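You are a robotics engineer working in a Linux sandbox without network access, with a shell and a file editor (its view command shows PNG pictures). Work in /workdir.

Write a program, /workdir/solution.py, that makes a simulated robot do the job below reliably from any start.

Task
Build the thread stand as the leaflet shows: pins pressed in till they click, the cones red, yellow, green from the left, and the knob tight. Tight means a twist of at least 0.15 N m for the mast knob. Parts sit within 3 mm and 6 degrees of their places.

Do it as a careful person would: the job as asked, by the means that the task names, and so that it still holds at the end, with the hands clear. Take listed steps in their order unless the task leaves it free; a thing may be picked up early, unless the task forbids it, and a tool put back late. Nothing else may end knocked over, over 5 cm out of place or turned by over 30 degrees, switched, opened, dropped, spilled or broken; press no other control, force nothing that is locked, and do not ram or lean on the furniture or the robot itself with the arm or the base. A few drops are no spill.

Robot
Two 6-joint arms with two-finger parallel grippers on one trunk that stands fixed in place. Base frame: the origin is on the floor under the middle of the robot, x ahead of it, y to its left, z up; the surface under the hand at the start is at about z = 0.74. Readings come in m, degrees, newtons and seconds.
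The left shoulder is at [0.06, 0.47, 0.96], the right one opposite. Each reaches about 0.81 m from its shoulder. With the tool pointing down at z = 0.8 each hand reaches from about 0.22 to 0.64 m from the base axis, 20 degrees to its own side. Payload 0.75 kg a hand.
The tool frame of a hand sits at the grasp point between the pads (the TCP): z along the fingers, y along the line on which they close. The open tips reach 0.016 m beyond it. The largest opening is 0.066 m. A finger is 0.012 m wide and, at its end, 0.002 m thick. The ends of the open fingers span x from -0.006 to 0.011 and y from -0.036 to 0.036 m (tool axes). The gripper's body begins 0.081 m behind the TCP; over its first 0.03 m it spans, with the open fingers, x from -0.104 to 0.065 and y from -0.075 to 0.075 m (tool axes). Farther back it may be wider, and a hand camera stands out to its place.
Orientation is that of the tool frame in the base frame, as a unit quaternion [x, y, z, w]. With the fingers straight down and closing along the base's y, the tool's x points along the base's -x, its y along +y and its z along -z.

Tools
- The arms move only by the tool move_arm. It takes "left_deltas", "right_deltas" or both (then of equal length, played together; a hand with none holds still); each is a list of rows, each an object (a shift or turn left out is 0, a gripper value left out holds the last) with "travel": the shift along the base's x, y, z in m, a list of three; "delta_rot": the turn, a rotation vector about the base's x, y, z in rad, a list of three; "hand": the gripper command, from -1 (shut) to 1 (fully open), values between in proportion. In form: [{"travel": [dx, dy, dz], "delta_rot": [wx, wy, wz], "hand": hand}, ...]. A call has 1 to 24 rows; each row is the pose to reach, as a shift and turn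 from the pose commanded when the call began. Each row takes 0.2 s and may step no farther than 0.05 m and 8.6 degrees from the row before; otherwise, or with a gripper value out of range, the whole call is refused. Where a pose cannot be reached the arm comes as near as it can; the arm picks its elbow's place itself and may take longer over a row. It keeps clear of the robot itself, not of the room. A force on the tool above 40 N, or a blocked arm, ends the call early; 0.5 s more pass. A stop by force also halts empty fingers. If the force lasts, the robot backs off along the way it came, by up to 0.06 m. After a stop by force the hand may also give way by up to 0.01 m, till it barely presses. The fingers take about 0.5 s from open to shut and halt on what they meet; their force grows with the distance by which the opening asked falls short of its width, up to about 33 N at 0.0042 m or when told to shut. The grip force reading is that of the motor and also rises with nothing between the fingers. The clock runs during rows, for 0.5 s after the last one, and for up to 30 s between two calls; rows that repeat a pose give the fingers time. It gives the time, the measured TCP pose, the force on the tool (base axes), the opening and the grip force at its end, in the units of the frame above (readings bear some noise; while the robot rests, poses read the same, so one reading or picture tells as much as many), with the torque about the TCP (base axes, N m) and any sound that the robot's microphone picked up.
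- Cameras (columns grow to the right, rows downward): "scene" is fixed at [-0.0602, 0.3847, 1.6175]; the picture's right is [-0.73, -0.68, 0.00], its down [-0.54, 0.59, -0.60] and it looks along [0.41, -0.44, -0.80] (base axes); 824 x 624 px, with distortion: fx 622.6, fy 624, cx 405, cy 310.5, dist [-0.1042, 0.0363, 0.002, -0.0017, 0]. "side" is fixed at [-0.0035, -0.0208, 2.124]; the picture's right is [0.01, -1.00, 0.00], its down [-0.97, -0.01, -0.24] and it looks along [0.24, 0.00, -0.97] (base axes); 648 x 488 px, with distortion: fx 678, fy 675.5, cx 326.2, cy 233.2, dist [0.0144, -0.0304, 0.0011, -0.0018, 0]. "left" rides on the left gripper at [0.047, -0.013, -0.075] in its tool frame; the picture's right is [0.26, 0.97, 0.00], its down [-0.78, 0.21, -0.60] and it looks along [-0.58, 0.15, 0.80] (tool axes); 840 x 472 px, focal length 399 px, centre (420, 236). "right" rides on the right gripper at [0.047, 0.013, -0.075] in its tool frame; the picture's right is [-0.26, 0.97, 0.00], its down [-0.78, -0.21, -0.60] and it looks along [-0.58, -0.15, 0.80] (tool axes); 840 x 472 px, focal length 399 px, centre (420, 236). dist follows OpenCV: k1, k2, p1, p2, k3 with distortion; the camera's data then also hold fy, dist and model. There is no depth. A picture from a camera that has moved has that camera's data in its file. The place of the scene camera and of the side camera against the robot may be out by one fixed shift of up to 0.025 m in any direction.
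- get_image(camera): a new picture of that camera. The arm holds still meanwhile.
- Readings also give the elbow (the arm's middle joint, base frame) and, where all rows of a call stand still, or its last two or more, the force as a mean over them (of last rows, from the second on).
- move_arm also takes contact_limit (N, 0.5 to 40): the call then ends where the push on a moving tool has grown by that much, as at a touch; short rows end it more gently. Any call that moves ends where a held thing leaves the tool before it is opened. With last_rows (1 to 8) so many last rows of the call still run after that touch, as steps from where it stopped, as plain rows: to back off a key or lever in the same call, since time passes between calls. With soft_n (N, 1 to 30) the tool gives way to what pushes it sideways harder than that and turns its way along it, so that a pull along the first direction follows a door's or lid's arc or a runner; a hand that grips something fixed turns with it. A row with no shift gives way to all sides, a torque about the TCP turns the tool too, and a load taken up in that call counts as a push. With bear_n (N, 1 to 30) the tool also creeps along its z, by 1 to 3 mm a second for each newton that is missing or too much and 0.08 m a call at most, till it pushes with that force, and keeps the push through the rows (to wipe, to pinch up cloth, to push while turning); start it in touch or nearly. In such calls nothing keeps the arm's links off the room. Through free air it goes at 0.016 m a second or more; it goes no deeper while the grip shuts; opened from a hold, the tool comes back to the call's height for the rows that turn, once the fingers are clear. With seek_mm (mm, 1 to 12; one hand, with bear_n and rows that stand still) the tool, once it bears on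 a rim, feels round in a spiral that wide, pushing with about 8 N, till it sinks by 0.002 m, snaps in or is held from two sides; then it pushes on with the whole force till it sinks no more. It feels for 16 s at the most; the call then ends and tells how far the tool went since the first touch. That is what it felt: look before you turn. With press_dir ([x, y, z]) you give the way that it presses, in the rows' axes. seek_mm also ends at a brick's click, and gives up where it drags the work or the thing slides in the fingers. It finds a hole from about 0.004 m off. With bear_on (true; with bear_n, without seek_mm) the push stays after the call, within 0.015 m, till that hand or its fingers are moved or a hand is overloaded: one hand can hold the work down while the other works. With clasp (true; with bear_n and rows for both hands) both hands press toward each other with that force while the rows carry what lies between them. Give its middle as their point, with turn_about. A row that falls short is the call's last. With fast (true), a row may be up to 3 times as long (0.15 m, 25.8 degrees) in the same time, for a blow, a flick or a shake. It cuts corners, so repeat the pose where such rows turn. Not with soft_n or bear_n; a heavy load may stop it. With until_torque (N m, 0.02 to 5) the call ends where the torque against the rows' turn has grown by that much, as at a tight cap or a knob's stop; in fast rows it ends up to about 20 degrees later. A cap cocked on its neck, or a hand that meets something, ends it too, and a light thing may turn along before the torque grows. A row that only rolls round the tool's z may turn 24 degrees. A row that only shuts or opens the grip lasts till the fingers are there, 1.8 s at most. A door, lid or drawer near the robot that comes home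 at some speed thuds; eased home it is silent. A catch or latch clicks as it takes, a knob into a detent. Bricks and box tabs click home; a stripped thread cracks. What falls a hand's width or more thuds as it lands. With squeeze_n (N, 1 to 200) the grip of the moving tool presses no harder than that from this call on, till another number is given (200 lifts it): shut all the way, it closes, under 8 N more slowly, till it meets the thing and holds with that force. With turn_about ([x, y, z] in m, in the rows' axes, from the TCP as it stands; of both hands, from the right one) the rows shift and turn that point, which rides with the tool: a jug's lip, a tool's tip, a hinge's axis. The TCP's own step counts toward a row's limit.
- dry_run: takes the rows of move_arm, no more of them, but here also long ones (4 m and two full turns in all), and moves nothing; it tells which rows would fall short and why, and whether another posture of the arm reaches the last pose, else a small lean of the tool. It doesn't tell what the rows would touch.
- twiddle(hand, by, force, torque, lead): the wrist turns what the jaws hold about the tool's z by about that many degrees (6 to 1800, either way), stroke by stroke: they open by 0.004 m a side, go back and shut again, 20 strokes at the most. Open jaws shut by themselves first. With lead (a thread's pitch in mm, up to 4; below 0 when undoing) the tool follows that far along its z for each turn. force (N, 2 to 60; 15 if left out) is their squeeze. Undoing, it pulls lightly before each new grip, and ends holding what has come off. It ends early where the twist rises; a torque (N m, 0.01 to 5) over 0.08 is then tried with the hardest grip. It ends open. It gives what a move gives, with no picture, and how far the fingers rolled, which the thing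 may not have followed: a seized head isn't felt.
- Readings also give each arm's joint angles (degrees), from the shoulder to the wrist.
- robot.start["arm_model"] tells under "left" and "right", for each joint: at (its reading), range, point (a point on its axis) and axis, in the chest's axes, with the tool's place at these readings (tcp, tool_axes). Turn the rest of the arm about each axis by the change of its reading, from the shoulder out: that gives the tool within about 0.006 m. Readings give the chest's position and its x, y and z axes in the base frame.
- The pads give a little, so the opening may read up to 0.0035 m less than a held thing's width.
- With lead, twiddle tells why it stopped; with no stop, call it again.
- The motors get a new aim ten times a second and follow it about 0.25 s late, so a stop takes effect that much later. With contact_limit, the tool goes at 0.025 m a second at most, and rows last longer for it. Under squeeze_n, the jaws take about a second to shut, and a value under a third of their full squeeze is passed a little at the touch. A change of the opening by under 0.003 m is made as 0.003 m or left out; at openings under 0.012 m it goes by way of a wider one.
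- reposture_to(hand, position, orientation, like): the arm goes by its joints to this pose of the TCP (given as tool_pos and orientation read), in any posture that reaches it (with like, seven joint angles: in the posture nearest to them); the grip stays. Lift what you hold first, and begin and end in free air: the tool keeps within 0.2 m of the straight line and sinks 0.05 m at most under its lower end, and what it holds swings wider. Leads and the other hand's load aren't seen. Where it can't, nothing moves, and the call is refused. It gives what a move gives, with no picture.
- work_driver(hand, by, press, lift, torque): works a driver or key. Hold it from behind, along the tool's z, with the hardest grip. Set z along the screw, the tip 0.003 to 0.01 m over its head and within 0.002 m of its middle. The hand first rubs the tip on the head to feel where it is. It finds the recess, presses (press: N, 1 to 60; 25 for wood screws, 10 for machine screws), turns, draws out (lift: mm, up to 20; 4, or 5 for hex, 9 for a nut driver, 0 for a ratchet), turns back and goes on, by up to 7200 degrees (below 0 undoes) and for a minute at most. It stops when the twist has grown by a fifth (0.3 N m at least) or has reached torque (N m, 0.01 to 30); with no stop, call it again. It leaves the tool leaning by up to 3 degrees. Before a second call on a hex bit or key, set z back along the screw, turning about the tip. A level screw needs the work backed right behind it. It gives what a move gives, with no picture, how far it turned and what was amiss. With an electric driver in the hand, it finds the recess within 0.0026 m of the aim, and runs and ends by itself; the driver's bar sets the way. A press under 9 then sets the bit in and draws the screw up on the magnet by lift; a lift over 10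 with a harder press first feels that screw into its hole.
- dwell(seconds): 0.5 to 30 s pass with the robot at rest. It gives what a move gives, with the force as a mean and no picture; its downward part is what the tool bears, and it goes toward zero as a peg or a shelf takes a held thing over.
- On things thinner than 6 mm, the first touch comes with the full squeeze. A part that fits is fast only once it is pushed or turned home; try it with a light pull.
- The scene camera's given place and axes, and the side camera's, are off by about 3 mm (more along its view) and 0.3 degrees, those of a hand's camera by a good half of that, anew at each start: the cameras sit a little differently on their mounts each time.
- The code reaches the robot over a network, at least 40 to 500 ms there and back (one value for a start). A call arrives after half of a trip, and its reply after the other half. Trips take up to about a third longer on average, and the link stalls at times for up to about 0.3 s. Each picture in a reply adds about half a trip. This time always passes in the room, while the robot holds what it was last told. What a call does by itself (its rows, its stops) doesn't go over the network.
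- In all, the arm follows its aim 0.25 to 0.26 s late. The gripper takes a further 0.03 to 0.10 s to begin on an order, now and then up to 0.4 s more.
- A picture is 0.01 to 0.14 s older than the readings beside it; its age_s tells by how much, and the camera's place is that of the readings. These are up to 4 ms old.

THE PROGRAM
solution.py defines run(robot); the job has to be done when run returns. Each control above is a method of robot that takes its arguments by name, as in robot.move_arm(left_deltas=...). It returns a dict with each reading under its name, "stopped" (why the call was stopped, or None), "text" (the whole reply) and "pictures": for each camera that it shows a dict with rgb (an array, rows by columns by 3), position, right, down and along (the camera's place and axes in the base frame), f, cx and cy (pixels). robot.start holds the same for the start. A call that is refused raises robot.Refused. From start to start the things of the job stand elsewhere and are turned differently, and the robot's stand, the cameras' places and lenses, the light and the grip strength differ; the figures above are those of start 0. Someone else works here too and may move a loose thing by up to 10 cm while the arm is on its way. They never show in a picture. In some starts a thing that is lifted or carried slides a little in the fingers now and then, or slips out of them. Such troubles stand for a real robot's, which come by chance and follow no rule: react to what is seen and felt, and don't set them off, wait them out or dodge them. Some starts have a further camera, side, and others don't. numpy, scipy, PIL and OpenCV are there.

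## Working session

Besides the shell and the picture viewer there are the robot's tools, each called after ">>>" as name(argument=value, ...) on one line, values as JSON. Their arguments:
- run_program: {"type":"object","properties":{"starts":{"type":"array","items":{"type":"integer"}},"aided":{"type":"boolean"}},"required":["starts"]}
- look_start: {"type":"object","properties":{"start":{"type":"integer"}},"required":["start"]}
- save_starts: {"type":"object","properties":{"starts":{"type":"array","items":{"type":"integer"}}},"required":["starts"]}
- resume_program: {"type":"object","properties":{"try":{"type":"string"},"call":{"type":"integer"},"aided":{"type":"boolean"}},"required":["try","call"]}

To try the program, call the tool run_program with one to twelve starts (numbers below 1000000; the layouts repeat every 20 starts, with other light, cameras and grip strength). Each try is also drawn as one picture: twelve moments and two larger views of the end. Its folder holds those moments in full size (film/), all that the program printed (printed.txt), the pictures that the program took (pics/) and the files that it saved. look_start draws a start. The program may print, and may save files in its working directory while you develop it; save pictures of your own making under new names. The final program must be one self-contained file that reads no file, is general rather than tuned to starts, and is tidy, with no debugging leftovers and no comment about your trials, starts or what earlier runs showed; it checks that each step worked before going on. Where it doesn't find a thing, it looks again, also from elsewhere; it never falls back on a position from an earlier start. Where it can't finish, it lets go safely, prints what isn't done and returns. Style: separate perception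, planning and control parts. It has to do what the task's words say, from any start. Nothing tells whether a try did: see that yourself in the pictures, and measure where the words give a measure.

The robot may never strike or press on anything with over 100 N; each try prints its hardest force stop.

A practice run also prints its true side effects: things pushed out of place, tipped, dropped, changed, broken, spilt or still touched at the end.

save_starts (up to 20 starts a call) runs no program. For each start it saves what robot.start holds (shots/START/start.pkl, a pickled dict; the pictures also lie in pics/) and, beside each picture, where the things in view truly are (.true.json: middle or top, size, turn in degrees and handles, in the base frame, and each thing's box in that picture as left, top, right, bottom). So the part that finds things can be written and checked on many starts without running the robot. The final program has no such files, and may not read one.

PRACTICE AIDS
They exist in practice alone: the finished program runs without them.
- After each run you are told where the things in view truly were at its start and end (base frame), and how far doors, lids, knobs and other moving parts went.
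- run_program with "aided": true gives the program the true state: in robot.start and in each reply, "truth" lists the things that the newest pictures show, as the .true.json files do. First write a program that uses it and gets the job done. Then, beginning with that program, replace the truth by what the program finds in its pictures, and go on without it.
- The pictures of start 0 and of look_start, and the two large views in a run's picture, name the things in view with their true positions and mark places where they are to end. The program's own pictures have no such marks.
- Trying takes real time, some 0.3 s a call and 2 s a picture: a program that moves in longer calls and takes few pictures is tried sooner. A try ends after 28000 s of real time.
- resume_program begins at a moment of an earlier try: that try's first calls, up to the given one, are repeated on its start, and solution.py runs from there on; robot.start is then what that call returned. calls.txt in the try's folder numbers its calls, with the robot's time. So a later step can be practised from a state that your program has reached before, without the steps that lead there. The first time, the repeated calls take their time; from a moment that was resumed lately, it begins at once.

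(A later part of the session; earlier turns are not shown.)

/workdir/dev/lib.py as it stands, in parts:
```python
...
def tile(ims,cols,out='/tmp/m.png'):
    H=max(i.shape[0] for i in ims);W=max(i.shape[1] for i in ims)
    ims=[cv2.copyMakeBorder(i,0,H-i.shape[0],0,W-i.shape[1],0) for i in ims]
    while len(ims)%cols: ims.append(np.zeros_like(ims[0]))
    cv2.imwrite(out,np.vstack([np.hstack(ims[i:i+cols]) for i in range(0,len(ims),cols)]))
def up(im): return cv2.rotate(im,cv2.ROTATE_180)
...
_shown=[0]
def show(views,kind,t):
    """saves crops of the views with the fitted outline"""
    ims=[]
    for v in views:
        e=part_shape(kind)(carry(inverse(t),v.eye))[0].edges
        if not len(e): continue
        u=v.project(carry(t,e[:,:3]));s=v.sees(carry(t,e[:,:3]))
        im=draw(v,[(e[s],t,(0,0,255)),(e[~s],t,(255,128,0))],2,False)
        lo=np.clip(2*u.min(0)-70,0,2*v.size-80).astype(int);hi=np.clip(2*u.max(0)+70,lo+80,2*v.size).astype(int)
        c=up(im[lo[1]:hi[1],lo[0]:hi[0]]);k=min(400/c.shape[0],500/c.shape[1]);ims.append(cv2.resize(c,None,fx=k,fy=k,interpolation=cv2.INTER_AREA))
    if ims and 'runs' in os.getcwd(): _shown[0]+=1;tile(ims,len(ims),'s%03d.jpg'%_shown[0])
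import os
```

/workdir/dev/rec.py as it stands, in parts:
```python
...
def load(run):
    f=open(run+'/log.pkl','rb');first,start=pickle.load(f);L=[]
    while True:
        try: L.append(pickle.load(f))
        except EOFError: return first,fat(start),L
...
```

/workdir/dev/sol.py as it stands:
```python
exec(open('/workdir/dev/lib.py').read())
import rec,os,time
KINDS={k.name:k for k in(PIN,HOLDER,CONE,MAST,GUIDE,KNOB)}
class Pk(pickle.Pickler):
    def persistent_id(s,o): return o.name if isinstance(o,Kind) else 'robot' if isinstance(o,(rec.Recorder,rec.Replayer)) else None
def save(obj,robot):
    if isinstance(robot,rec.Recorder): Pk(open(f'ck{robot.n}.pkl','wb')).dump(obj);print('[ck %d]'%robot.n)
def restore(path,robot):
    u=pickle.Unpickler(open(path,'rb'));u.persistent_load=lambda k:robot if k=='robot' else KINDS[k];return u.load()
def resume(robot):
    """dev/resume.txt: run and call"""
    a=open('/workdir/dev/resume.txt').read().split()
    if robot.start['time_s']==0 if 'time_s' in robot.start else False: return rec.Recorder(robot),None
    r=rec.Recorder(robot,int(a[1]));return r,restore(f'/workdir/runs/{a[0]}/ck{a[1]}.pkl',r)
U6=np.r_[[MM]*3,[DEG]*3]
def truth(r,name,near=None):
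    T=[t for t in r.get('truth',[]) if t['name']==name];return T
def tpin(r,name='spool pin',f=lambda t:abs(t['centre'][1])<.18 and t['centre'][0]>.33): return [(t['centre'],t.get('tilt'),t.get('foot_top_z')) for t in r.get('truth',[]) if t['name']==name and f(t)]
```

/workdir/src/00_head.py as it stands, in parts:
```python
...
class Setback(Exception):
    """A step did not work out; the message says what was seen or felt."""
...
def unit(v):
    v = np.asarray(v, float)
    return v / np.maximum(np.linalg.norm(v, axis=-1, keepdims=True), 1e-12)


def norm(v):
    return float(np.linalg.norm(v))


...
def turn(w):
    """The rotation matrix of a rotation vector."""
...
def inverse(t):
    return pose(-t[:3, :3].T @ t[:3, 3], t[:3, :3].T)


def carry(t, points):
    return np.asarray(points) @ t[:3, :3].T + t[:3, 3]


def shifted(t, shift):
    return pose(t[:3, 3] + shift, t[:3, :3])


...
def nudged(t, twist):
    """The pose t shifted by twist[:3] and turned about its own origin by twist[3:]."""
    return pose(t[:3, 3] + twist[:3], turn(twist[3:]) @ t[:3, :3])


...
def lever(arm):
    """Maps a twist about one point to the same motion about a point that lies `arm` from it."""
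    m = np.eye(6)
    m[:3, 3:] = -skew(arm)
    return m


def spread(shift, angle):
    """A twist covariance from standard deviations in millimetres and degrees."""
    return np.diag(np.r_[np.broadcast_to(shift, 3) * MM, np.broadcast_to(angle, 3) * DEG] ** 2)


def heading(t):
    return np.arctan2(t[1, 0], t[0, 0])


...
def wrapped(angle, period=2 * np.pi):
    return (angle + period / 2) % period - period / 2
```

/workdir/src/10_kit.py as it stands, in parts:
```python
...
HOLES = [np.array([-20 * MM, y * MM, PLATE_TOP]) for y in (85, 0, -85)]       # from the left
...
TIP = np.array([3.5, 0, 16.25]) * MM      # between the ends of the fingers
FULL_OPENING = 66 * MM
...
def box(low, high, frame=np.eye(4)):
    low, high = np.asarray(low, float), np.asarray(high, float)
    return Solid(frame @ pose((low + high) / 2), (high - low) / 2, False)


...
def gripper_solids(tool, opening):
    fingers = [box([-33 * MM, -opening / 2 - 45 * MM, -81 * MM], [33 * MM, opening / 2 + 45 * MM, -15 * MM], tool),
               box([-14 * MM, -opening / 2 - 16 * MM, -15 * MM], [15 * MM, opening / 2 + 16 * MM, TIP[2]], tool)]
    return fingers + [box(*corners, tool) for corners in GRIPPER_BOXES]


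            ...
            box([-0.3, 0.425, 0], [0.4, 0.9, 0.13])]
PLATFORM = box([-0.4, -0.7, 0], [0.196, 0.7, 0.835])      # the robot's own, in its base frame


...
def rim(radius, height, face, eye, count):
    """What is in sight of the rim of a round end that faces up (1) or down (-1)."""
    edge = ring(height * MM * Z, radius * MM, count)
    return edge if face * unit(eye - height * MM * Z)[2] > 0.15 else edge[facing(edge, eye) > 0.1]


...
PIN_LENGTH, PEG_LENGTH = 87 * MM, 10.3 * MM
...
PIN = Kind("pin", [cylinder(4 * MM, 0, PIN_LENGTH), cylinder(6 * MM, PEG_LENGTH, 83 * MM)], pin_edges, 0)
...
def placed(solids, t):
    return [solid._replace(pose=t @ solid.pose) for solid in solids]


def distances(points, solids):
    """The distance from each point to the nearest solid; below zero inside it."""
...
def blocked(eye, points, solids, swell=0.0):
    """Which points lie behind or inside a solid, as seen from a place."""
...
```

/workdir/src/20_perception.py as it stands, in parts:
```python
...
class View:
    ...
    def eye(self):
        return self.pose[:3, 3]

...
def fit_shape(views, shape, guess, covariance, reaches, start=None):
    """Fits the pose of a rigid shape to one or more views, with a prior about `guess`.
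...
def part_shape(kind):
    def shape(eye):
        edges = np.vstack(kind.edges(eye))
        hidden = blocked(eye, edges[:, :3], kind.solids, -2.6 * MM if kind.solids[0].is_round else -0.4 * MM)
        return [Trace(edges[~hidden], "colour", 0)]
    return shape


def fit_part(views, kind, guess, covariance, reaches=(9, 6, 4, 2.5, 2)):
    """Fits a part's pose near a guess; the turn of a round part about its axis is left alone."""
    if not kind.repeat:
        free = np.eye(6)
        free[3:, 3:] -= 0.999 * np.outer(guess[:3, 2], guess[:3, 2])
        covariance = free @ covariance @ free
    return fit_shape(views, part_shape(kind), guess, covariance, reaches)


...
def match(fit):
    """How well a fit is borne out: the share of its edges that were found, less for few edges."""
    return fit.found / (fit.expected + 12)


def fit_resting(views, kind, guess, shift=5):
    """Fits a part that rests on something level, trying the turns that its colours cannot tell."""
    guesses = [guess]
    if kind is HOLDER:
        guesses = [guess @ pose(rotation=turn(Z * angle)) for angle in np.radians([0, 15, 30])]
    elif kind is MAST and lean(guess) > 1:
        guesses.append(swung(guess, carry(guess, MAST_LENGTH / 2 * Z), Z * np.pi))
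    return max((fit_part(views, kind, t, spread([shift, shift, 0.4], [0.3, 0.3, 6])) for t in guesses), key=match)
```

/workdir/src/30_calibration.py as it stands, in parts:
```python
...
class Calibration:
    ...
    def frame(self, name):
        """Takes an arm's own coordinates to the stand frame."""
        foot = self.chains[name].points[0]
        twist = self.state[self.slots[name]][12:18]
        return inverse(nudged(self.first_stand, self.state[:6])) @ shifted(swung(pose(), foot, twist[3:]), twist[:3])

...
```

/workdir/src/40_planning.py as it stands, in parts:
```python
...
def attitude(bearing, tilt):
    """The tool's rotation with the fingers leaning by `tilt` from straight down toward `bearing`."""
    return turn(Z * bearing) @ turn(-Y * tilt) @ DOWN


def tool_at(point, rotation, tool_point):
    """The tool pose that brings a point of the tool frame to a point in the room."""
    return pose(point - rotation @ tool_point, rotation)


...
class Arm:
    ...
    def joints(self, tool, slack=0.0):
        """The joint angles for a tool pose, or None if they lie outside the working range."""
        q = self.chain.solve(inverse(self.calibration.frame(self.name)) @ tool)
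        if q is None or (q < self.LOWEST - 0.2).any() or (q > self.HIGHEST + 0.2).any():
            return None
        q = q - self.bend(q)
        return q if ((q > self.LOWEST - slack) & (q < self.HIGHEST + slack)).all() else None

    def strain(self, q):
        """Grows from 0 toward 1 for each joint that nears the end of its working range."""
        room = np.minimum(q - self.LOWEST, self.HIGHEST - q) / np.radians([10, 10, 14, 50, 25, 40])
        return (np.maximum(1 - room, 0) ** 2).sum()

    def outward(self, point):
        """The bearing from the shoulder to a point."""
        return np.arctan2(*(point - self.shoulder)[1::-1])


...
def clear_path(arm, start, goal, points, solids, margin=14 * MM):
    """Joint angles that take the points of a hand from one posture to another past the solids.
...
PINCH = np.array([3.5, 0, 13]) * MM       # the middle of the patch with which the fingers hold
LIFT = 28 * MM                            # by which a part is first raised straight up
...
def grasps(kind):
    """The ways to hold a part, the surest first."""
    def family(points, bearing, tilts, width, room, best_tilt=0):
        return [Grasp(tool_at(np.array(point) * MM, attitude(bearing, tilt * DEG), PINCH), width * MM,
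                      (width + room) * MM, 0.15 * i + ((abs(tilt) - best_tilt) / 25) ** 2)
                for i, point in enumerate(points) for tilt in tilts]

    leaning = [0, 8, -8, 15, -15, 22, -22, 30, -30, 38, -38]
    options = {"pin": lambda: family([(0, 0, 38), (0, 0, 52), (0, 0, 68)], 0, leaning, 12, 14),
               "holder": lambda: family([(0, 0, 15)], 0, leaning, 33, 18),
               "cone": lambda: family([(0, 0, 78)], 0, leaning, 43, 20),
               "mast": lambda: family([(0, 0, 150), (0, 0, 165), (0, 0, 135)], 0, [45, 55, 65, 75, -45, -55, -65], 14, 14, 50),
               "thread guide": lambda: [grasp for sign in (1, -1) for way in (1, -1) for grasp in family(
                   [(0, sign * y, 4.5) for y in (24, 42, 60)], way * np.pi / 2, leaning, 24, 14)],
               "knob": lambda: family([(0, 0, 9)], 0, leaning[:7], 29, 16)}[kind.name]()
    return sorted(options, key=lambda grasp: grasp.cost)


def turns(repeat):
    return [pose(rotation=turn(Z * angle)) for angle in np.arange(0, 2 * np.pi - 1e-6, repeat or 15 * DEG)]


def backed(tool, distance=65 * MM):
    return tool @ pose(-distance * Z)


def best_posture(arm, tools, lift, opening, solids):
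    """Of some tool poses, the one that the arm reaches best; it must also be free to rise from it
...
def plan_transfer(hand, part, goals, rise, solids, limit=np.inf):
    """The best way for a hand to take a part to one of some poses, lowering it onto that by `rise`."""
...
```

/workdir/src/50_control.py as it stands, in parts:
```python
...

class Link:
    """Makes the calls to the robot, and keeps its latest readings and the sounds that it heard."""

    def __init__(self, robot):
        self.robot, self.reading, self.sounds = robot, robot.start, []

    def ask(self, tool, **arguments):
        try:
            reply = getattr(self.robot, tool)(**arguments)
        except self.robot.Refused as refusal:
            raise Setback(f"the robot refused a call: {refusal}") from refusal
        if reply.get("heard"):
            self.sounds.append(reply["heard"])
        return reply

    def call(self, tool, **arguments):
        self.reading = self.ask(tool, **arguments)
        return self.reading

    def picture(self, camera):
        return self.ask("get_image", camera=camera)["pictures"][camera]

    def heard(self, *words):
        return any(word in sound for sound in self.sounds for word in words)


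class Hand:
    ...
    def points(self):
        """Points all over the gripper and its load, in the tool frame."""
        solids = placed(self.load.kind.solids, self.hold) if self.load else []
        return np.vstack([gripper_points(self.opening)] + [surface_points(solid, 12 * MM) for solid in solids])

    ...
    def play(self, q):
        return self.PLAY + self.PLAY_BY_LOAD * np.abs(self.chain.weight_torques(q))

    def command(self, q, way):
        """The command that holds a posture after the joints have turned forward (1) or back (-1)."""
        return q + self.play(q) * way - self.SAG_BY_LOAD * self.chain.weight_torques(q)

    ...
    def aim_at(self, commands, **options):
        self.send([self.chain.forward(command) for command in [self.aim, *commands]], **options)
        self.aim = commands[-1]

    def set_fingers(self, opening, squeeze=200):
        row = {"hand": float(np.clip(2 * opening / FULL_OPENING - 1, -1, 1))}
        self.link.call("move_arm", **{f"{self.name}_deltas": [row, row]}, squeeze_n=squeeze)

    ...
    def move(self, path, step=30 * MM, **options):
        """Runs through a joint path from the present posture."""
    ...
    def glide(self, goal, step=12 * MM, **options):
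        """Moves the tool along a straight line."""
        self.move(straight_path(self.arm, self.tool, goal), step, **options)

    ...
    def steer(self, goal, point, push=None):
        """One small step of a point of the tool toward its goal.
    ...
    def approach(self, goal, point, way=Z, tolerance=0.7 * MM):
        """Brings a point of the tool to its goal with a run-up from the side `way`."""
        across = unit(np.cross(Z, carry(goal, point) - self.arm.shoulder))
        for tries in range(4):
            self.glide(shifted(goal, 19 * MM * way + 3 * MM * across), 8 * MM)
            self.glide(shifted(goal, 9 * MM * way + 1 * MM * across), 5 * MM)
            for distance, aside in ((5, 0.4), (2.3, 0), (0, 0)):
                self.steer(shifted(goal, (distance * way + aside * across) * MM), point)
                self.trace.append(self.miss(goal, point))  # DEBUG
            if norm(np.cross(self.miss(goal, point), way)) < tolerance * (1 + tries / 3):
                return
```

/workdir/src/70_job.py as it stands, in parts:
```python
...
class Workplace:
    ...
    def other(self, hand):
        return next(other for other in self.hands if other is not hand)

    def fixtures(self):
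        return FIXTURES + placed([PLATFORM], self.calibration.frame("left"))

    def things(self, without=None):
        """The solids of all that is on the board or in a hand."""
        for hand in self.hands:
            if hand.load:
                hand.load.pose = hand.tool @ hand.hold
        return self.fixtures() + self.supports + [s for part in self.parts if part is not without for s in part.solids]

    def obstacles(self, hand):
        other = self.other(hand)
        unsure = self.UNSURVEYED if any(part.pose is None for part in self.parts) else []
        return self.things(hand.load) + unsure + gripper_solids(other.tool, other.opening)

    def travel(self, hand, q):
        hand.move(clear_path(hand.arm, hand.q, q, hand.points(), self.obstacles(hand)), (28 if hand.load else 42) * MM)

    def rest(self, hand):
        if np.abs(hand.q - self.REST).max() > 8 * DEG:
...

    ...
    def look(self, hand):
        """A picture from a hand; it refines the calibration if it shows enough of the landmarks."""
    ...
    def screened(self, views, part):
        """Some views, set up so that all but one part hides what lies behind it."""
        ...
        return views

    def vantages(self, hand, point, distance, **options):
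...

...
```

View /workdir/runs/025_start0/film.png

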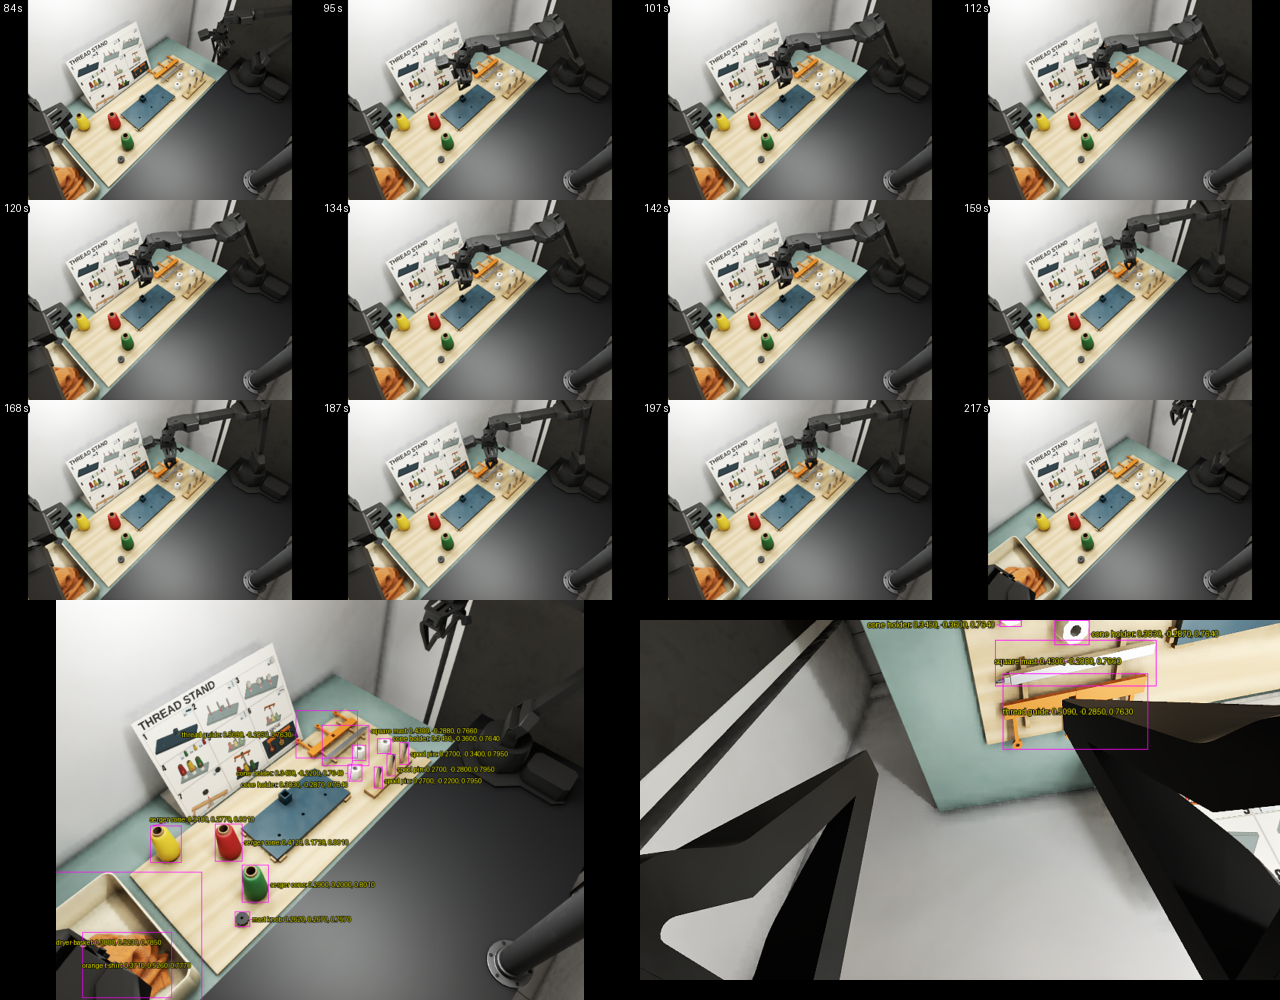

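```bash
cd /workdir; python - <<'E'
import re
def sub(path,a,b,n=1):
    s=open(path).read();assert s.count(a)>=1,(path,a);open(path,'w').write(s.replace(a,b) if n==0 else s.replace(a,b,n))
sub('src/10_kit.py','''PLATFORM = box([-0.4, -0.7, 0], [0.196, 0.7, 0.835])      # the robot's own, in its base frame
''','''# In the robot's base frame: its own platform, and the space outside its shoulders.
SURROUNDINGS = [box([-0.4, -0.7, 0], [0.196, 0.7, 0.835]),
                box([-0.4, 0.6, 0], [1, 0.9, 2]), box([-0.4, -0.9, 0], [1, -0.6, 2])]
''')
sub('src/70_job.py','placed([PLATFORM], ','placed(SURROUNDINGS, ')
sub('src/50_control.py','''                self.trace.append(self.miss(goal, point))  # DEBUG
''','')
open('src/50_control.py','a').write('''
    # ---- in touch ----

    def lower(self, goal, point, floor, force=7, step=2 * MM, axis=Z):
        """Lowers a point of the tool along an axis through its goal, to the height `floor` over
        that or till it bears on something with about `force`. Returns the height that it came to."""
        height, push = self.height(goal, point), 0
        for _ in range(60):
            if height < floor or push > force:
                break
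            self.steer(shifted(goal, max(height - step, floor - MM) * axis), point, push)
            height, before = self.height(goal, point), height
            print("      lower", push, -self.miss(goal, point) / MM, self.force)  # DEBUG
            push = max(push - 2, 0) if before - height > 0.5 * MM else push + 2
        return height

    def bearing(self, point):
        """The push in newtons that the standing command asks for."""
        slope = self.slope(point)[2]
        return slope @ (self.command(self.q, 0) - self.aim) / (slope @ (self.GIVE * slope))

    def press(self, goal, point, force):
        """Presses harder by steps, keeping a point of the tool over its goal, till something
        clicks or the force reads that high. Tells whether it clicked."""
        self.link.sounds.clear()
        for _ in range(16):
            more = min(force + 1 - self.force, 5)
            if more < 1 or self.link.heard(*CLICKS):
                break
            self.aim_at([self.aim - self.GIVE * self.slope(point)[2] * more])
            print("      press", round(self.bearing(point), 1), -self.miss(goal, point) / MM, self.force, self.link.sounds, tpin(self.link.reading))  # DEBUG
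            for _ in range(3):
                miss = self.miss(goal, point)
                if norm(miss[:2]) > 0.8 * MM and not self.link.heard(*CLICKS):
                    self.steer(shifted(goal, -miss[2] * Z), point, self.bearing(point) - self.friction(point))
                    print("       trim", round(self.bearing(point), 1), -self.miss(goal, point) / MM, self.force)  # DEBUG
        return self.link.heard(*CLICKS)

    def friction(self, point):
        """The part of a push, in newtons, that the joints' friction takes up."""
        slope = self.slope(point)[2]
        return np.abs(slope) @ self.play(self.q) / (slope @ (self.GIVE * slope))

    def ease(self):
        """Takes the push off the tool."""
        self.aim_at([self.command(self.q, 0)])
''')
sub('src/50_control.py','''class Link:''','''CLICKS = ("snap", "click")


class Link:''')
sub('src/40_planning.py','[(0, 0, 38), (0, 0, 52), (0, 0, 68)]','[(0, 0, 68), (0, 0, 54)]')
sub('src/40_planning.py','for y in (24, 42, 60)]','for y in (16, 30, 50)]')
sub('src/20_perception.py','''def fit_part(views, kind, guess, covariance, reaches=(9, 6, 4, 2.5, 2)):''','''def fit_part(views, kind, guess, covariance, reaches=(9, 6, 4, 2.5, 2), start=None):''')
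sub('src/20_perception.py','''    return fit_shape(views, part_shape(kind), guess, covariance, reaches)
''','''    return fit_shape(views, part_shape(kind), guess, covariance, reaches, start)
''')
sub('src/20_perception.py','''def fit_resting(''','''def fit_near(views, kind, guess, covariance):
    """Fits a part from its guessed pose and from others around that; the more, the worse it goes."""
    starts = np.random.default_rng(0).normal(size=(30, 6)) @ np.linalg.cholesky(covariance).T
    best = fit_part(views, kind, guess, covariance, (12, 8, 5, 3, 2))
    for tried, twist in enumerate(starts):
        if match(best) > 0.85 - 0.01 * tried:
            break
        best = max(best, fit_part(views, kind, guess, covariance, start=nudged(guess, 1.3 * twist)), key=match)
    return best


def fit_resting(''')
E
cat > src/80_steps.py <<'E'


# ==================================================================================================
# Handling parts
# ==================================================================================================

HOVER = 14 * MM                           # over the height at which a part would first touch
SQUEEZE = {"cone": 20}                    # newtons, for what does not bear the full grip


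class Seat(namedtuple("Seat", "base offset depth repeat")):
    """Where a part is to end: the part that it is put on (or None) and its pose on that, how far it
    is lowered from the first touch, and the turn after which it sits the same (0 for any)."""

    @property
    def pose(self):
        return self.offset if self.base is None else self.base.pose @ self.offset

    @property
    def axis(self):
        return self.pose[:3, 2] if self.base else Z

    def poses(self):
        return [self.pose @ t for t in turns(self.repeat)]

    def nearest(self, near):
        """The way of sitting here that is nearest to a pose."""
        angle = heading(inverse(self.pose) @ near)
        return self.pose @ pose(rotation=turn(Z * (angle - wrapped(angle, self.repeat) if self.repeat else angle)))

    def tool(self, hand):
        """The tool pose with which a hand's load sits here."""
        return self.nearest(hand.tool @ hand.hold) @ inverse(hand.hold)


def choose_transfer(work, parts, seat, limit=np.inf):
    """The best hand, part and grasp for bringing one of some parts to a seat."""
    best = None
    for part in parts:
        solids = [s for s in work.things(part)]
        for hand in sorted(work.hands, key=lambda hand: norm(hand.arm.shoulder - part.place)):
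            best = plan_transfer(hand, part, seat.poses(), seat.depth + HOVER, solids, limit) or best
            limit = limit if best is None else best.cost
    return best


def doubt_about(point, part, shift, angle, frame=np.eye(4)):
    """The covariance of a part's pose, if it may have shifted and turned about a point, along the axes of a frame."""
    to_part = lever(part.place - point) @ np.kron(np.eye(2), frame[:3, :3])
    return to_part @ spread(shift, angle) @ to_part.T


def sight(work, views, part, doubt, least=0.4):
    """Finds a part near where it is thought to be, and notes its pose."""
    fit = fit_near(work.screened(views, part), part.kind, part.pose, doubt)
    print("   sight", part.name, round(match(fit), 2), fit.expected, gap(fit.pose, part.pose) / TWIST_UNITS, [int(v.is_placed) for v in views], show(views, part.kind, fit.pose))  # DEBUG
    if match(fit) < least:
        raise Setback(f"the {part.name} is not where it should be")
    part.pose = fit.pose


def pick(work, transfer):
    """Takes a close look at a part, grips it and lifts it."""
    hand, part, grasp = transfer.hand, transfer.part, transfer.grasp
    in_part = inverse(part.pose) @ transfer.pick
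    work.rest(work.other(hand))
    hand.set_fingers(FULL_OPENING)
    work.travel(hand, hand.arm.joints(backed(transfer.pick), 3 * DEG))
    sight(work, [work.look(hand)], part, spread([2, 2, 0.4], [0.3, 0.3, 2]))
    tool = part.pose @ in_part
    hand.set_fingers(grasp.opening)
    hand.glide(backed(tool, 50 * MM))
    hand.approach(tool, PINCH, -tool[:3, 2], 1.5 * MM)
    hand.set_fingers(0, SQUEEZE.get(part.kind.name, 200))
    print("   width", hand.opening, "hold err", gap(inverse(hand.tool) @ part.pose, inverse(in_part)) / TWIST_UNITS)  # DEBUG
    if not -5 * MM < hand.opening - grasp.width < 4 * MM:
        raise Setback(f"the fingers closed to {hand.opening / MM:.0f} mm on the {part.name}")
    hold = inverse(hand.tool) @ part.pose
    hand.load, hand.hold = part, shifted(hold, (inverse(in_part) - hold)[1, 3] * Y)
    hand.glide(shifted(hand.tool, LIFT * Z), 7 * MM)


def watch(work, hand, targets, tools, count=2):
    """Pictures by the other hand, from different sides, of some points beside a hand's working poses."""
    watcher = work.other(hand)
    watcher.set_fingers(FULL_OPENING)
    swollen = [s._replace(half=s.half + 12 * MM) for tool in tools for s in gripper_solids(tool, FULL_OPENING)]
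    body = gripper_solids(tools[0], hand.opening)
    screens = [s._replace(half=s.half - 2 * MM) for s in work.things(hand.load) + body[:1] + body[2:]]
    screens = [s for s in screens if distances(targets, [s]).min() > 0]
    middle, across, sights, views = np.mean(targets, axis=0), tools[0][:3, 1], [], []

    def merit(v):
        way = unit(middle - v.eye)
        flat = unit(way[:2])
        fresh = 1 - abs(flat @ sights[0]) ** 2 if sights else abs(flat @ unit(across[:2]))
        return (3 * np.mean(~blocked(v.eye, targets, screens)) + 1.5 * fresh - 1.2 * abs(way[2] + 0.3)
                - 5 * norm(middle - v.eye) - watcher.arm.strain(v.q))

    choice = [v for distance in (0.17, 0.21, 0.26, 0.33) for v in vantages(
        watcher.arm, middle, distance, watcher.points(), work.things() + swollen, (0, 15, 30, 45))]
    for _ in range(count):
        for best in sorted(choice, key=merit, reverse=True)[:8]:
            path = clear_path(watcher.arm, watcher.q, best.q, watcher.points(), work.obstacles(watcher))
            if path is not None:
                watcher.move(path, 42 * MM)
                views.append(work.look(watcher))
                sights.append(unit((middle - best.eye)[:2]))
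                break
    if not views:
        raise Setback(f"the {watcher.name} hand finds no place to watch from")
    return views


def bring(work, hand, seat, tool):
    """Carries a part to over its seat, and measures how it lies in the fingers and where the seat is."""
    part, hover = hand.load, shifted(tool, (seat.depth + HOVER) * seat.axis)
    work.travel(hand, hand.arm.joints(hover, 3 * DEG))
    targets = seat.pose[:3, 3] + np.outer(seat.depth + np.array([1, 6, 14, 22, 30]) * MM, seat.axis)
    views = watch(work, hand, targets, [hover, tool, backed(tool)]) + [work.look(hand)]
    sight(work, views, part, doubt_about(carry(hand.tool, PINCH), part, [3, 0.6, 3], [1.2, 5, 1.2], hand.tool))
    hand.hold = inverse(hand.tool) @ part.pose
    if seat.base:
        sight(work, views, seat.base, spread(0.6, 0.7))
    return views


def search_offsets(count):
    """Level offsets around a place, the nearest first."""
    return [0.6 * MM * np.sqrt(i) * turn(Z * 2.4 * i) @ X for i in range(count)]


def enter(hand, seat, lead, force=6):
    """Lowers a held part by `lead` past the first touch, trying beside the spot if it meets a rim.

    Returns the tool pose for the seated part.
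    """
    point, target = hand.hold[:3, 3], seat.tool(hand)
    for offset in search_offsets(9):
        goal = shifted(target, offset)
        hand.approach(shifted(goal, (seat.depth + 3 * MM) * seat.axis), point)
        print("    peck", offset / MM, -hand.miss(goal, point) / MM, hand.force)  # DEBUG
        if hand.lower(goal, point, seat.depth - lead, force, axis=seat.axis) < seat.depth - lead:
            return goal
        hand.ease()
    raise Setback(f"the {hand.load.name} does not go on")


def let_go(hand, opening):
    """Opens the fingers and backs them off the part."""
    part = hand.load
    hand.ease()
    part.pose, hand.load = hand.tool @ hand.hold, None
    hand.set_fingers(opening)
    hand.glide(backed(hand.tool))
    hand.set_fingers(FULL_OPENING)


def inspect(work, part, guess, doubt):
    """Measures a part that has just been let go, with both hands' cameras."""
    part.pose = guess
    sight(work, [work.look(hand) for hand in work.hands], part, doubt)


def press_home(work, pin, seat):
    """Presses on the top of a pin with shut fingertips till it clicks."""
    top = carry(pin.pose, PIN_LENGTH * Z)
    options = []
    for hand in work.hands:
        for tilt in np.radians([0, 8, 15, 22, 30]):
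            point = TIP + 4 * MM * X * min(tilt / (8 * DEG), 1)
            tool = tool_at(top, attitude(hand.arm.outward(top), tilt), point)
            posture = best_posture(hand.arm, [tool], HOVER, 0, work.things(pin))
            if posture:
                options.append((posture.cost + (tilt / (20 * DEG)) ** 2, hand, tool, point))
    _, hand, tool, point = min(options, key=lambda option: option[0])
    print("   press_home", hand.name, hand.arm.joints(tool) / DEG)  # DEBUG
    work.rest(work.other(hand))
    hand.set_fingers(0)
    work.travel(hand, hand.arm.joints(shifted(tool, 26 * MM * Z), 3 * DEG))
    hand.approach(shifted(tool, 3.5 * MM * Z), point)
    if abs(hand.lower(tool, point, -3 * MM, 4)) > 3 * MM:
        raise Setback("the fingertips missed the top of the pin")
    upright = shifted(hand.tool, (seat.pose[:3, 3] - top) * [1, 1, 0])
    clicked = hand.press(upright, point, 35)
    hand.ease()
    hand.glide(shifted(hand.tool, 30 * MM * Z), 8 * MM)
    hand.set_fingers(FULL_OPENING)
    return clicked


def fit_pin(work, transfer, seat):
    hand, pin = transfer.hand, transfer.part
    goal = enter(hand, seat, 2.7 * MM)
    hand.lower(goal, PINCH, 4 * MM, 4)
    clicked = hand.press(goal, PINCH, 17)
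    let_go(hand, transfer.grasp.opening)
    guess = shifted(seat.nearest(pin.pose), (0 if clicked else 4.5) * MM * Z)
    inspect(work, pin, guess, spread([0.5, 0.5, 1.5], 2.5))
    if not clicked and not press_home(work, pin, seat):
        raise Setback("the pin did not click")


def slide_on(work, transfer, seat):
    hand = transfer.hand
    goal = enter(hand, seat, 9 * MM)
    height = hand.lower(goal, hand.hold[:3, 3], -6 * MM, 6, 6 * MM, seat.axis)
    print("   seated at", height / MM)  # DEBUG
    let_go(hand, transfer.grasp.opening)
    inspect(work, transfer.part, seat.nearest(transfer.part.pose), spread([1, 1, 2], 2))
E
python - <<'E'
s=open('/workdir/dev/lib.py').read()
s=s.replace("_shown[0]+=1;tile(ims,len(ims),'s%03d.jpg'%_shown[0])","_shown[0]+=1;tile(ims,len(ims),'s%03d.jpg'%_shown[0]);return 's%03d'%_shown[0]")
open('/workdir/dev/lib.py','w').write(s)
E
cat > dev/exp.py <<'E'
import sys;sys.path.insert(0,'/workdir/dev')
from sol import *
def run(robot):
    robot,w=resume(robot);w.link.sounds=[]
    for h in w.hands: h.__dict__.pop('play',None);h.aim=h.command(h.q,0)
    pins=[]
    for hole in HOLES:
        seat=Seat(None,pose(hole-PEG_LENGTH*Z),PEG_LENGTH,0)
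        tr=choose_transfer(w,[p for p in w.parts if p.kind is PIN and not p.is_fitted],seat)
        print(tr.part.name,tr.hand.name,round(tr.cost,2),round(tr.grasp.cost,2),tr.hand.arm.joints(tr.place)/DEG)
        pick(w,tr);bring(w,tr.hand,seat,tr.place);fit_pin(w,tr,seat);tr.part.pose=seat.pose;tr.part.is_fitted=True;pins.append(tr.part)
        print(tpin(w.link.reading));save((w,pins),robot)
E
sed -i 's/^def tpin.*/def tpin(r,name="spool pin",f=lambda t:abs(t["centre"][1])<.18 and t["centre"][0]>.33): return [(t["centre"],t.get("tilt")) for t in r.get("truth",[]) if t["name"]==name and f(t)][-1:]/' dev/sol.py
```

```text
(no output)
```

>>> resume_program(try="010_start0", call=43, aided=true)

```text
start 0: the program crashed; ended at 444 s after 267 calls; force stops 0; side effects: cs pin1 is still touched; picture: runs/026_start0/film.png
truly, at the start (base frame, m): cone holder middle [0.345, -0.22, 0.764], turned -90.0 degrees; serger cone middle [0.412, 0.172, 0.801], turned -51.0 degrees; cone holder middle [0.383, -0.287, 0.764], turned 86.0 degrees; serger cone middle [0.518, 0.277, 0.801], turned 43.0 degrees; cone holder middle [0.345, -0.36, 0.764], turned -90.0 degrees; serger cone middle [0.29, 0.2, 0.801], turned -90.0 degrees; square mast middle [0.43, -0.288, 0.766], turned 2.0 degrees; thread guide middle [0.509, -0.285, 0.763], turned 90.0 degrees; spool pin middle [0.27, -0.22, 0.795], turned -90.0 degrees; spool pin middle [0.27, -0.28, 0.795], turned -90.0 degrees; spool pin middle [0.27, -0.34, 0.795], turned -90.0 degrees; mast knob middle [0.262, 0.267, 0.757], turned 21.0 degrees; stand base middle [0.372, -0.02, 0.772], turned -90.0 degrees; cone stand board middle [0.38, -0.02, 0.751], turned -90.0 degrees; thread stand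 leaflet middle [0.625, -0.02, 0.883], turned -90.0 degrees
truly, at the end (base frame, m): cone holder middle [0.345, -0.22, 0.764], turned -90.0 degrees; serger cone middle [0.412, 0.172, 0.801], turned -51.0 degrees; cone holder middle [0.383, -0.287, 0.764], turned 86.0 degrees; serger cone middle [0.518, 0.277, 0.801], turned 43.0 degrees; cone holder middle [0.345, -0.36, 0.764], turned -90.0 degrees; serger cone middle [0.29, 0.2, 0.801], turned -90.0 degrees; square mast middle [0.43, -0.288, 0.766], turned -5.0 degrees; thread guide middle [0.509, -0.285, 0.763], turned 90.0 degrees; spool pin middle [0.352, 0.065, 0.798], turned -131.0 degrees; spool pin middle [0.354, -0.019, 0.808], turned -84.0 degrees; spool pin middle [0.27, -0.34, 0.795], turned -90.0 degrees; mast knob middle [0.262, 0.267, 0.757], turned 21.0 degrees; stand base middle [0.372, -0.02, 0.772], turned -90.0 degrees; cone stand board middle [0.38, -0.02, 0.751], turned -90.0 degrees; thread stand leaflet middle [0.625, -0.02, 0.883], turned -90.0 degrees; orange t-shirt middle [0.371, 0.526, 0.777], its own corners (two of the hem, then the upper outer ends) [[0.375, 0.447, 0.746], [0.367, 0.519, 0.746], [0.469, 0.575, 0.746], [0.294, 0.471, 0.746]], the middle of its top edge [0.394, 0.61, 0.75], 20% lying open

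      lower 2 [0.41 1.24 7.88] 7.9
      lower 4 [0.41 1.22 7.82] 8.2
      lower 6 [0.25 1.04 7.79] 6.0
    peck [0.63 0.82 0.  ] [-0.5   0.43 14.07] 2.7
      lower 0 [-0.07 -0.01 12.69] 2.9
      lower 0 [-0.25 -0.44 11.68] 1.5
      lower 0 [-0.27 -0.06 10.61] 1.8
      lower 0 [ 0.05  0.56 10.15] 4.4
      lower 2 [0.21 0.76 9.96] 5.1
      lower 4 [0.44 0.47 7.88] 6.8
      lower 2 [0.34 0.56 7.88] 2.7
      lower 4 [0.42 0.59 7.93] 7.5
      lower 6 [0.38 0.53 7.92] 7.2
    peck [-1.18 -0.21  0.  ] [-0.05 -0.49 12.53] 0.7
      lower 0 [-0.25 -0.34 11.13] 1.1
      lower 0 [ 0.11  0.19 11.15] 2.2
      lower 2 [ 0.81  1.25 10.26] 2.2
      lower 0 [ 0.75  1.16 10.08] 2.1
      lower 2 [0.81 1.27 9.86] 3.1
      lower 4 [0.74 1.23 8.92] 3.4
      lower 2 [0.74 1.23 8.92] 3.9
      lower 4 [0.78 1.21 8.87] 4.3
      lower 6 [0.77 1.16 8.63] 4.9
    peck [ 1.13 -0.72  0.  ] [ 0.27 -0.36 12.34] 0.1
      lower 0 [ 0.07 -0.26 11.33] 2.4
      lower 0 [ 0.16 -0.06 11.35] 3.2
      lower 2 [ 0.72  0.71 11.44] 6.3
      lower 4 [ 0.69  0.73 11.35] 5.5
      lower 6 [ 0.69  0.73 11.35] 4.6
    peck [-0.38  1.42  0.  ] [ 0.41  0.23 14.86] 1.9
      lower 0 [ 0.34  0.11 11.99] 2.0
      lower 0 [ 0.16 -0.08 10.27] 2.2
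      lower 0 [ 0.24 -0.09 10.18] 2.0
      lower 2 [0.93 0.66 9.11] 5.1
      lower 0 [1.06 0.91 9.14] 4.9
      lower 2 [1.15 1.   9.06] 4.8
      lower 4 [1.07 0.93 8.74] 4.7
      lower 6 [1.   1.02 8.73] 5.5
    peck [-0.73 -1.41  0.  ] [-0.36 -0.64 12.95] -0.6
      lower 0 [ 0.09 -0.45 11.72] 3.3
      lower 0 [ 0.15 -0.27 11.43] 3.7
      lower 2 [ 0.54  0.21 11.36] 5.6
      lower 4 [ 0.74  0.4  11.23] 6.8
      lower 6 [ 1.14  0.99 11.12] 8.1
    peck [1.59 0.58 0.  ] [ 0.89 -0.   14.82] 0.8
      lower 0 [ 0.82 -0.63 13.56] 2.2
      lower 0 [-0.7  -0.2  11.09] 0.4
      lower 0 [-0.49  0.14 11.05] 3.3
      lower 2 [ 0.5   1.49 10.91] 6.0
      lower 4 [ 0.53  1.45 10.77] 6.4
      lower 6 [ 0.57  1.47 10.9 ] 5.2
Traceback (most recent call last):
  File "<string>", line 11, in run
  File "/workdir/src/80_steps.py", line 194, in fit_pin
    goal = enter(hand, seat, 2.7 * MM)
  File "/workdir/src/80_steps.py", line 146, in enter
    raise Setback(f"the {hand.load.name} does not go on")
sol.Setback: the pin does not go on
```

```bash
cd /workdir; head -100 runs/026_start0/printed.txt | cut -c1-170
```

```text
pin right 0.42 0.36 [59.51 50.77 53.92  2.82 62.78  2.5 ]
   sight pin 0.74 54 [ 0.13  0.23 -0.16  0.02  0.07 -0.  ] [1] s001
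   width 0.0106 hold err [-0.32 -0.46  0.2   0.69 -0.08 -0.71]
   sight pin 0.73 135 [ 0.7   0.87 -0.14  0.6   0.68  0.  ] [1, 1, 1] s002
    peck [0. 0. 0.] [ 0.64  0.43 13.86] 1.7
      lower 0 [ 0.4  -0.12 11.12] 1.5
      lower 0 [ 0.03  0.12 10.02] 1.4
      lower 0 [0.32 0.64 9.22] 2.0
      lower 0 [0.34 0.8  9.11] 4.0
      lower 2 [0.19 0.69 7.44] 4.1
      lower 0 [0.89 1.61 7.44] 1.9
      lower 2 [0.87 1.31 7.59] 0.9
      lower 4 [-0.37 -0.45  7.58] 1.6
      press 5.4 [-0.67 -1.56  7.36] 4.5 [] [([0.352, 0.064, 0.805], 1)]
       trim 4.3 [-0.84 -1.77  7.25] 0.6
       trim 2.8 [0.12 0.31 7.26] 0.4
      press 7.8 [0.25 0.94 7.34] 7.2 [] [([0.352, 0.066, 0.805], 1)]
       trim 6.6 [0.24 0.99 7.34] 3.3
       trim 5.6 [0.28 1.06 7.34] 3.0
       trim 5.1 [0.16 1.   7.29] 2.4
      press 10.1 [-0.03  0.3   7.35] 7.1 [] [([0.352, 0.065, 0.805], 0)]
      press 13.8 [-0.78 -1.12  4.56] 14.9 [] [([0.351, 0.064, 0.802], 1)]
       trim 12.1 [-0.72 -0.81  4.49] 9.3
       trim 11.8 [-0.72 -0.81  4.49] 9.6
       trim 11.5 [-0.68 -0.74  4.5 ] 9.4
      press 16.4 [-1.41 -1.78  4.32] 14.4 [] [([0.351, 0.064, 0.802], 2)]
       trim 14.8 [-1.35 -0.95  4.13] 13.3
       trim 14.5 [-1.35 -0.95  4.13] 14.5
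       trim 14.3 [-1.35 -0.95  4.13] 13.9
      press 18.4 [-1.31 -0.96  4.15] 16.4 [] [([0.351, 0.064, 0.802], 1)]
       trim 17.8 [-1.31 -1.05  4.05] 16.2
       trim 17.7 [-1.55 -1.44  3.97] 17.0
       trim 17.6 [-1.54 -1.52  3.96] 17.5
   sight pin 0.78 114 [-0.08  0.09 -0.53  1.1  -1.2  -0.  ] [1, 1] s003
   press_home left [54.72 35.56 75.65  0.11 68.17 -0.57]
      lower 0 [-0.14  0.    1.46] 1.6
      lower 0 [-0.14  0.11  0.58] 3.1
      lower 0 [ 0.07 -0.21  0.7 ] 3.8
      lower 2 [ 0.7  -0.96  0.92] 5.7
      lower 4 [ 1.24 -1.71  0.7 ] 7.8
      press 13.7 [-2.15 -1.58 -0.06] 10.8 [] [([0.352, 0.063, 0.802], 2)]
       trim 13.2 [-2.28 -0.29 -0.11] 7.6
       trim 11.2 [-0.73 -1.3  -0.14] 6.1
       trim 9.9 [ 0.67  0.06 -0.07] 5.4
      press 14.7 [ 2.13  1.08 -0.23] 12.1 [] [([0.354, 0.064, 0.802], 2)]
       trim 14.0 [ 2.31  1.26 -0.32] 13.6
       trim 13.6 [ 2.23  1.34 -0.33] 12.9
       trim 13.6 [ 1.8   1.09 -0.25] 11.8
      press 18.7 [ 0.73 -0.04 -0.06] 16.9 [] [([0.353, 0.064, 0.802], 2)]
      press 20.5 [-1.04  1.57 -4.31] 18.5 ['snap'] [([0.352, 0.065, 0.798], 0)]
[([0.352, 0.065, 0.798], 0)]
[ck 138]
pin right 0.0 0.0 [55.04 45.97 61.77  3.06 74.67 -2.04]
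   sight pin 0.74 57 [ 0.26  0.04 -0.05 -0.06  0.01 -0.  ] [1] s004
   width 0.0106 hold err [-1.33 -0.35 -0.05  0.05 -0.67  0.26]
   sight pin 0.77 129 [-0.4  -0.33  0.45  0.35  0.26  0.  ] [1, 1, 1] s005
    peck [0. 0. 0.] [ 0.06 -0.62 11.1 ] 0.4
      lower 0 [ 0.86  1.3  11.21] 1.9
      lower 2 [0.52 0.62 9.5 ] 2.6
      lower 0 [0.53 0.65 9.19] 3.5
      lower 2 [0.38 0.58 9.26] 4.0
      lower 4 [0.36 0.88 8.43] 5.1
      lower 2 [0.37 0.86 8.37] 6.4
      lower 4 [0.36 0.86 8.24] 6.8
      lower 6 [0.36 0.89 8.26] 5.8
    peck [-0.44  0.41  0.  ] [-0.75 -0.28 14.58] 1.3
      lower 0 [-0.19  0.45 13.71] 2.5
      lower 0 [ 0.23  0.97 13.42] 2.2
      lower 2 [ 0.13  0.85 11.43] 1.0
      lower 0 [ 0.23  0.85 11.43] 3.1
      lower 2 [ 0.5   0.99 11.37] 4.7
      lower 4 [ 0.54  1.05 11.42] 6.0
      lower 6 [ 0.5   0.87 11.34] 5.4
    peck [ 0.07 -0.85  0.  ] [-0.06  0.16 13.9 ] 2.2
      lower 0 [-0.08  0.24 13.82] 2.3
      lower 2 [ 0.16  0.24 12.55] 1.8
      lower 0 [-0.36 -0.03 10.26] 2.2
      lower 0 [-0.16  0.37  9.87] 3.7
      lower 2 [0.15 0.82 9.79] 4.0
      lower 4 [0.13 0.67 8.76] 6.1
      lower 2 [0.13 0.76 8.76] 6.4
      lower 4 [0.06 0.69 7.99] 8.7
      lower 2 [0.41 1.24 7.88] 7.9
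      lower 4 [0.41 1.22 7.82] 8.2
      lower 6 [0.25 1.04 7.79] 6.0
    peck [0.63 0.82 0.  ] [-0.5   0.43 14.07] 2.7
      lower 0 [-0.07 -0.01 12.69] 2.9
      lower 0 [-0.25 -0.44 11.68] 1.5
      lower 0 [-0.27 -0.06 10.61] 1.8
      lower 0 [ 0.05  0.56 10.15] 4.4
      lower 2 [0.21 0.76 9.96] 5.1
      lower 4 [0.44 0.47 7.88] 6.8
      lower 2 [0.34 0.56 7.88] 2.7
      lower 4 [0.42 0.59 7.93] 7.5
      lower 6 [0.38 0.53 7.92] 7.2
    peck [-1.18 -0.21  0.  ] [-0.05 -0.49 12.53] 0.7
      lower 0 [-0.25 -0.34 11.13] 1.1
      lower 0 [ 0.11  0.19 11.15] 2.2
      lower 2 [ 0.81  1.25 10.26] 2.2
      lower 0 [ 0.75  1.16 10.08] 2.1
```

```bash
cd /workdir; sed -i -E '/# DEBUG/ s/print\(/dbg(/' src/*.py
cat >> dev/lib.py <<'E'
def dbg(*a):
    if 'runs' in os.getcwd():
        with open('dbg.txt','a') as f: print(*a,file=f)
    else: print(*a)
E
cat > dev/ed.py <<'E'
def sub(path,a,b,n=1):
    path='/workdir/src/'+path if not path.startswith('/') else path
    s=open(path).read();assert s.count(a)>=1,(path,a);open(path,'w').write(s.replace(a,b) if n==0 else s.replace(a,b,n))
def between(path,a,b,new):
    """replaces from the start of a up to (not including) b"""
    path='/workdir/src/'+path
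    s=open(path).read();i=s.index(a);j=s.index(b,i+len(a)) if b else len(s);open(path,'w').write(s[:i]+new+s[j:])
E
python - <<'E'
import sys;sys.path.insert(0,'/workdir/dev')
from ed import *
sub('50_control.py',"push = max(push - 2, 0) if before - height > 0.5 * MM else push + 2","push = max(push - 2, 0) if before - height > 0.5 * MM else push + max(2, force / 4)")
sub('80_steps.py','''    goal = enter(hand, seat, 2.7 * MM)
    hand.lower(goal, PINCH, 4 * MM, 4)
''','''    goal = enter(hand, seat, 3.6 * MM, 12)
''')
E
cat > dev/exp.py <<'E'
import sys;sys.path.insert(0,'/workdir/dev')
from sol import *
def run(robot):
    robot,(w,done)=resume(robot)
    def free(kind,colour=None): return [p for p in w.parts if p.kind is kind and not p.is_fitted and colour in (None,p.colour)]
    while len(done)<9:
        i=len(done)
        if i<3: parts,seat,how=free(PIN),Seat(None,pose(HOLES[i]-PEG_LENGTH*Z),PEG_LENGTH,0),fit_pin
        elif i<6: parts,seat,how=free(HOLDER),Seat(done[i-3],pose(PEG_LENGTH*Z),PIN_LENGTH-PEG_LENGTH,0),slide_on
        else: parts,seat,how=free(CONE,('red','yellow','green')[i-6]),Seat(done[i-6],pose(PEG_LENGTH*Z),PIN_LENGTH-PEG_LENGTH,0),slide_on
        tr=choose_transfer(w,parts,seat)
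        print(tr.part.name,tr.hand.name,round(tr.cost,2),round(tr.grasp.cost,2),tr.hand.arm.joints(tr.place)/DEG);dbg(tr.part.name)
        pick(w,tr);bring(w,tr.hand,seat,tr.place);how(w,tr,seat);tr.part.is_fitted=True;done.append(tr.part)
        if i<3: tr.part.pose=seat.pose
        print(gap(tr.part.pose,seat.nearest(tr.part.pose))/U6);save((w,done),robot)
E
echo "026_start0 138" > dev/resume.txt
```

```text
(no output)
```

>>> resume_program(try="026_start0", call=138, aided=true)

```text
start 0: the program crashed; ended at 442 s after 171 calls; force stops 0; side effects: cs pin1 is still touched; picture: runs/027_start0/film.png
truly, at the start (base frame, m): cone holder middle [0.345, -0.22, 0.764], turned -90.0 degrees; serger cone middle [0.412, 0.172, 0.801], turned -51.0 degrees; cone holder middle [0.383, -0.287, 0.764], turned 86.0 degrees; serger cone middle [0.518, 0.277, 0.801], turned 43.0 degrees; cone holder middle [0.345, -0.36, 0.764], turned -90.0 degrees; serger cone middle [0.29, 0.2, 0.801], turned -90.0 degrees; square mast middle [0.43, -0.288, 0.766], turned 2.0 degrees; thread guide middle [0.509, -0.285, 0.763], turned 90.0 degrees; spool pin middle [0.27, -0.22, 0.795], turned -90.0 degrees; spool pin middle [0.27, -0.28, 0.795], turned -90.0 degrees; spool pin middle [0.27, -0.34, 0.795], turned -90.0 degrees; mast knob middle [0.262, 0.267, 0.757], turned 21.0 degrees; stand base middle [0.372, -0.02, 0.772], turned -90.0 degrees; cone stand board middle [0.38, -0.02, 0.751], turned -90.0 degrees; thread stand leaflet middle [0.625, -0.02, 0.883], turned -90.0 degrees
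truly, at the end (base frame, m): cone holder middle [0.345, -0.22, 0.764], turned -90.0 degrees; serger cone middle [0.412, 0.172, 0.801], turned -51.0 degrees; cone holder middle [0.383, -0.287, 0.764], turned 86.0 degrees; serger cone middle [0.518, 0.277, 0.801], turned 43.0 degrees; cone holder middle [0.345, -0.36, 0.764], turned -90.0 degrees; serger cone middle [0.29, 0.2, 0.801], turned -90.0 degrees; square mast middle [0.43, -0.288, 0.766], turned -9.0 degrees; thread guide middle [0.509, -0.285, 0.763], turned 90.0 degrees; spool pin middle [0.352, 0.065, 0.798], turned -131.0 degrees; spool pin middle [0.352, -0.019, 0.809], turned -66.0 degrees; spool pin middle [0.27, -0.34, 0.795], turned -90.0 degrees; mast knob middle [0.262, 0.267, 0.757], turned 21.0 degrees; stand base middle [0.372, -0.02, 0.772], turned -90.0 degrees; cone stand board middle [0.38, -0.02, 0.751], turned -90.0 degrees; thread stand leaflet middle [0.625, -0.02, 0.883], turned -90.0 degrees; orange t-shirt middle [0.371, 0.526, 0.777], its own corners (two of the hem, then the upper outer ends) [[0.375, 0.447, 0.746], [0.367, 0.519, 0.746], [0.469, 0.575, 0.746], [0.294, 0.471, 0.746]], the middle of its top edge [0.394, 0.61, 0.75], 20% lying open
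pin right 0.0 0.0 [55.04 45.97 61.77  3.06 74.67 -2.04]
Traceback (most recent call last):
  File "<string>", line 13, in run
  File "/workdir/src/80_steps.py", line 194, in fit_pin
    goal = enter(hand, seat, 3.6 * MM, 12)
  File "/workdir/src/80_steps.py", line 146, in enter
    raise Setback(f"the {hand.load.name} does not go on")
sol.Setback: the pin does not go on
```

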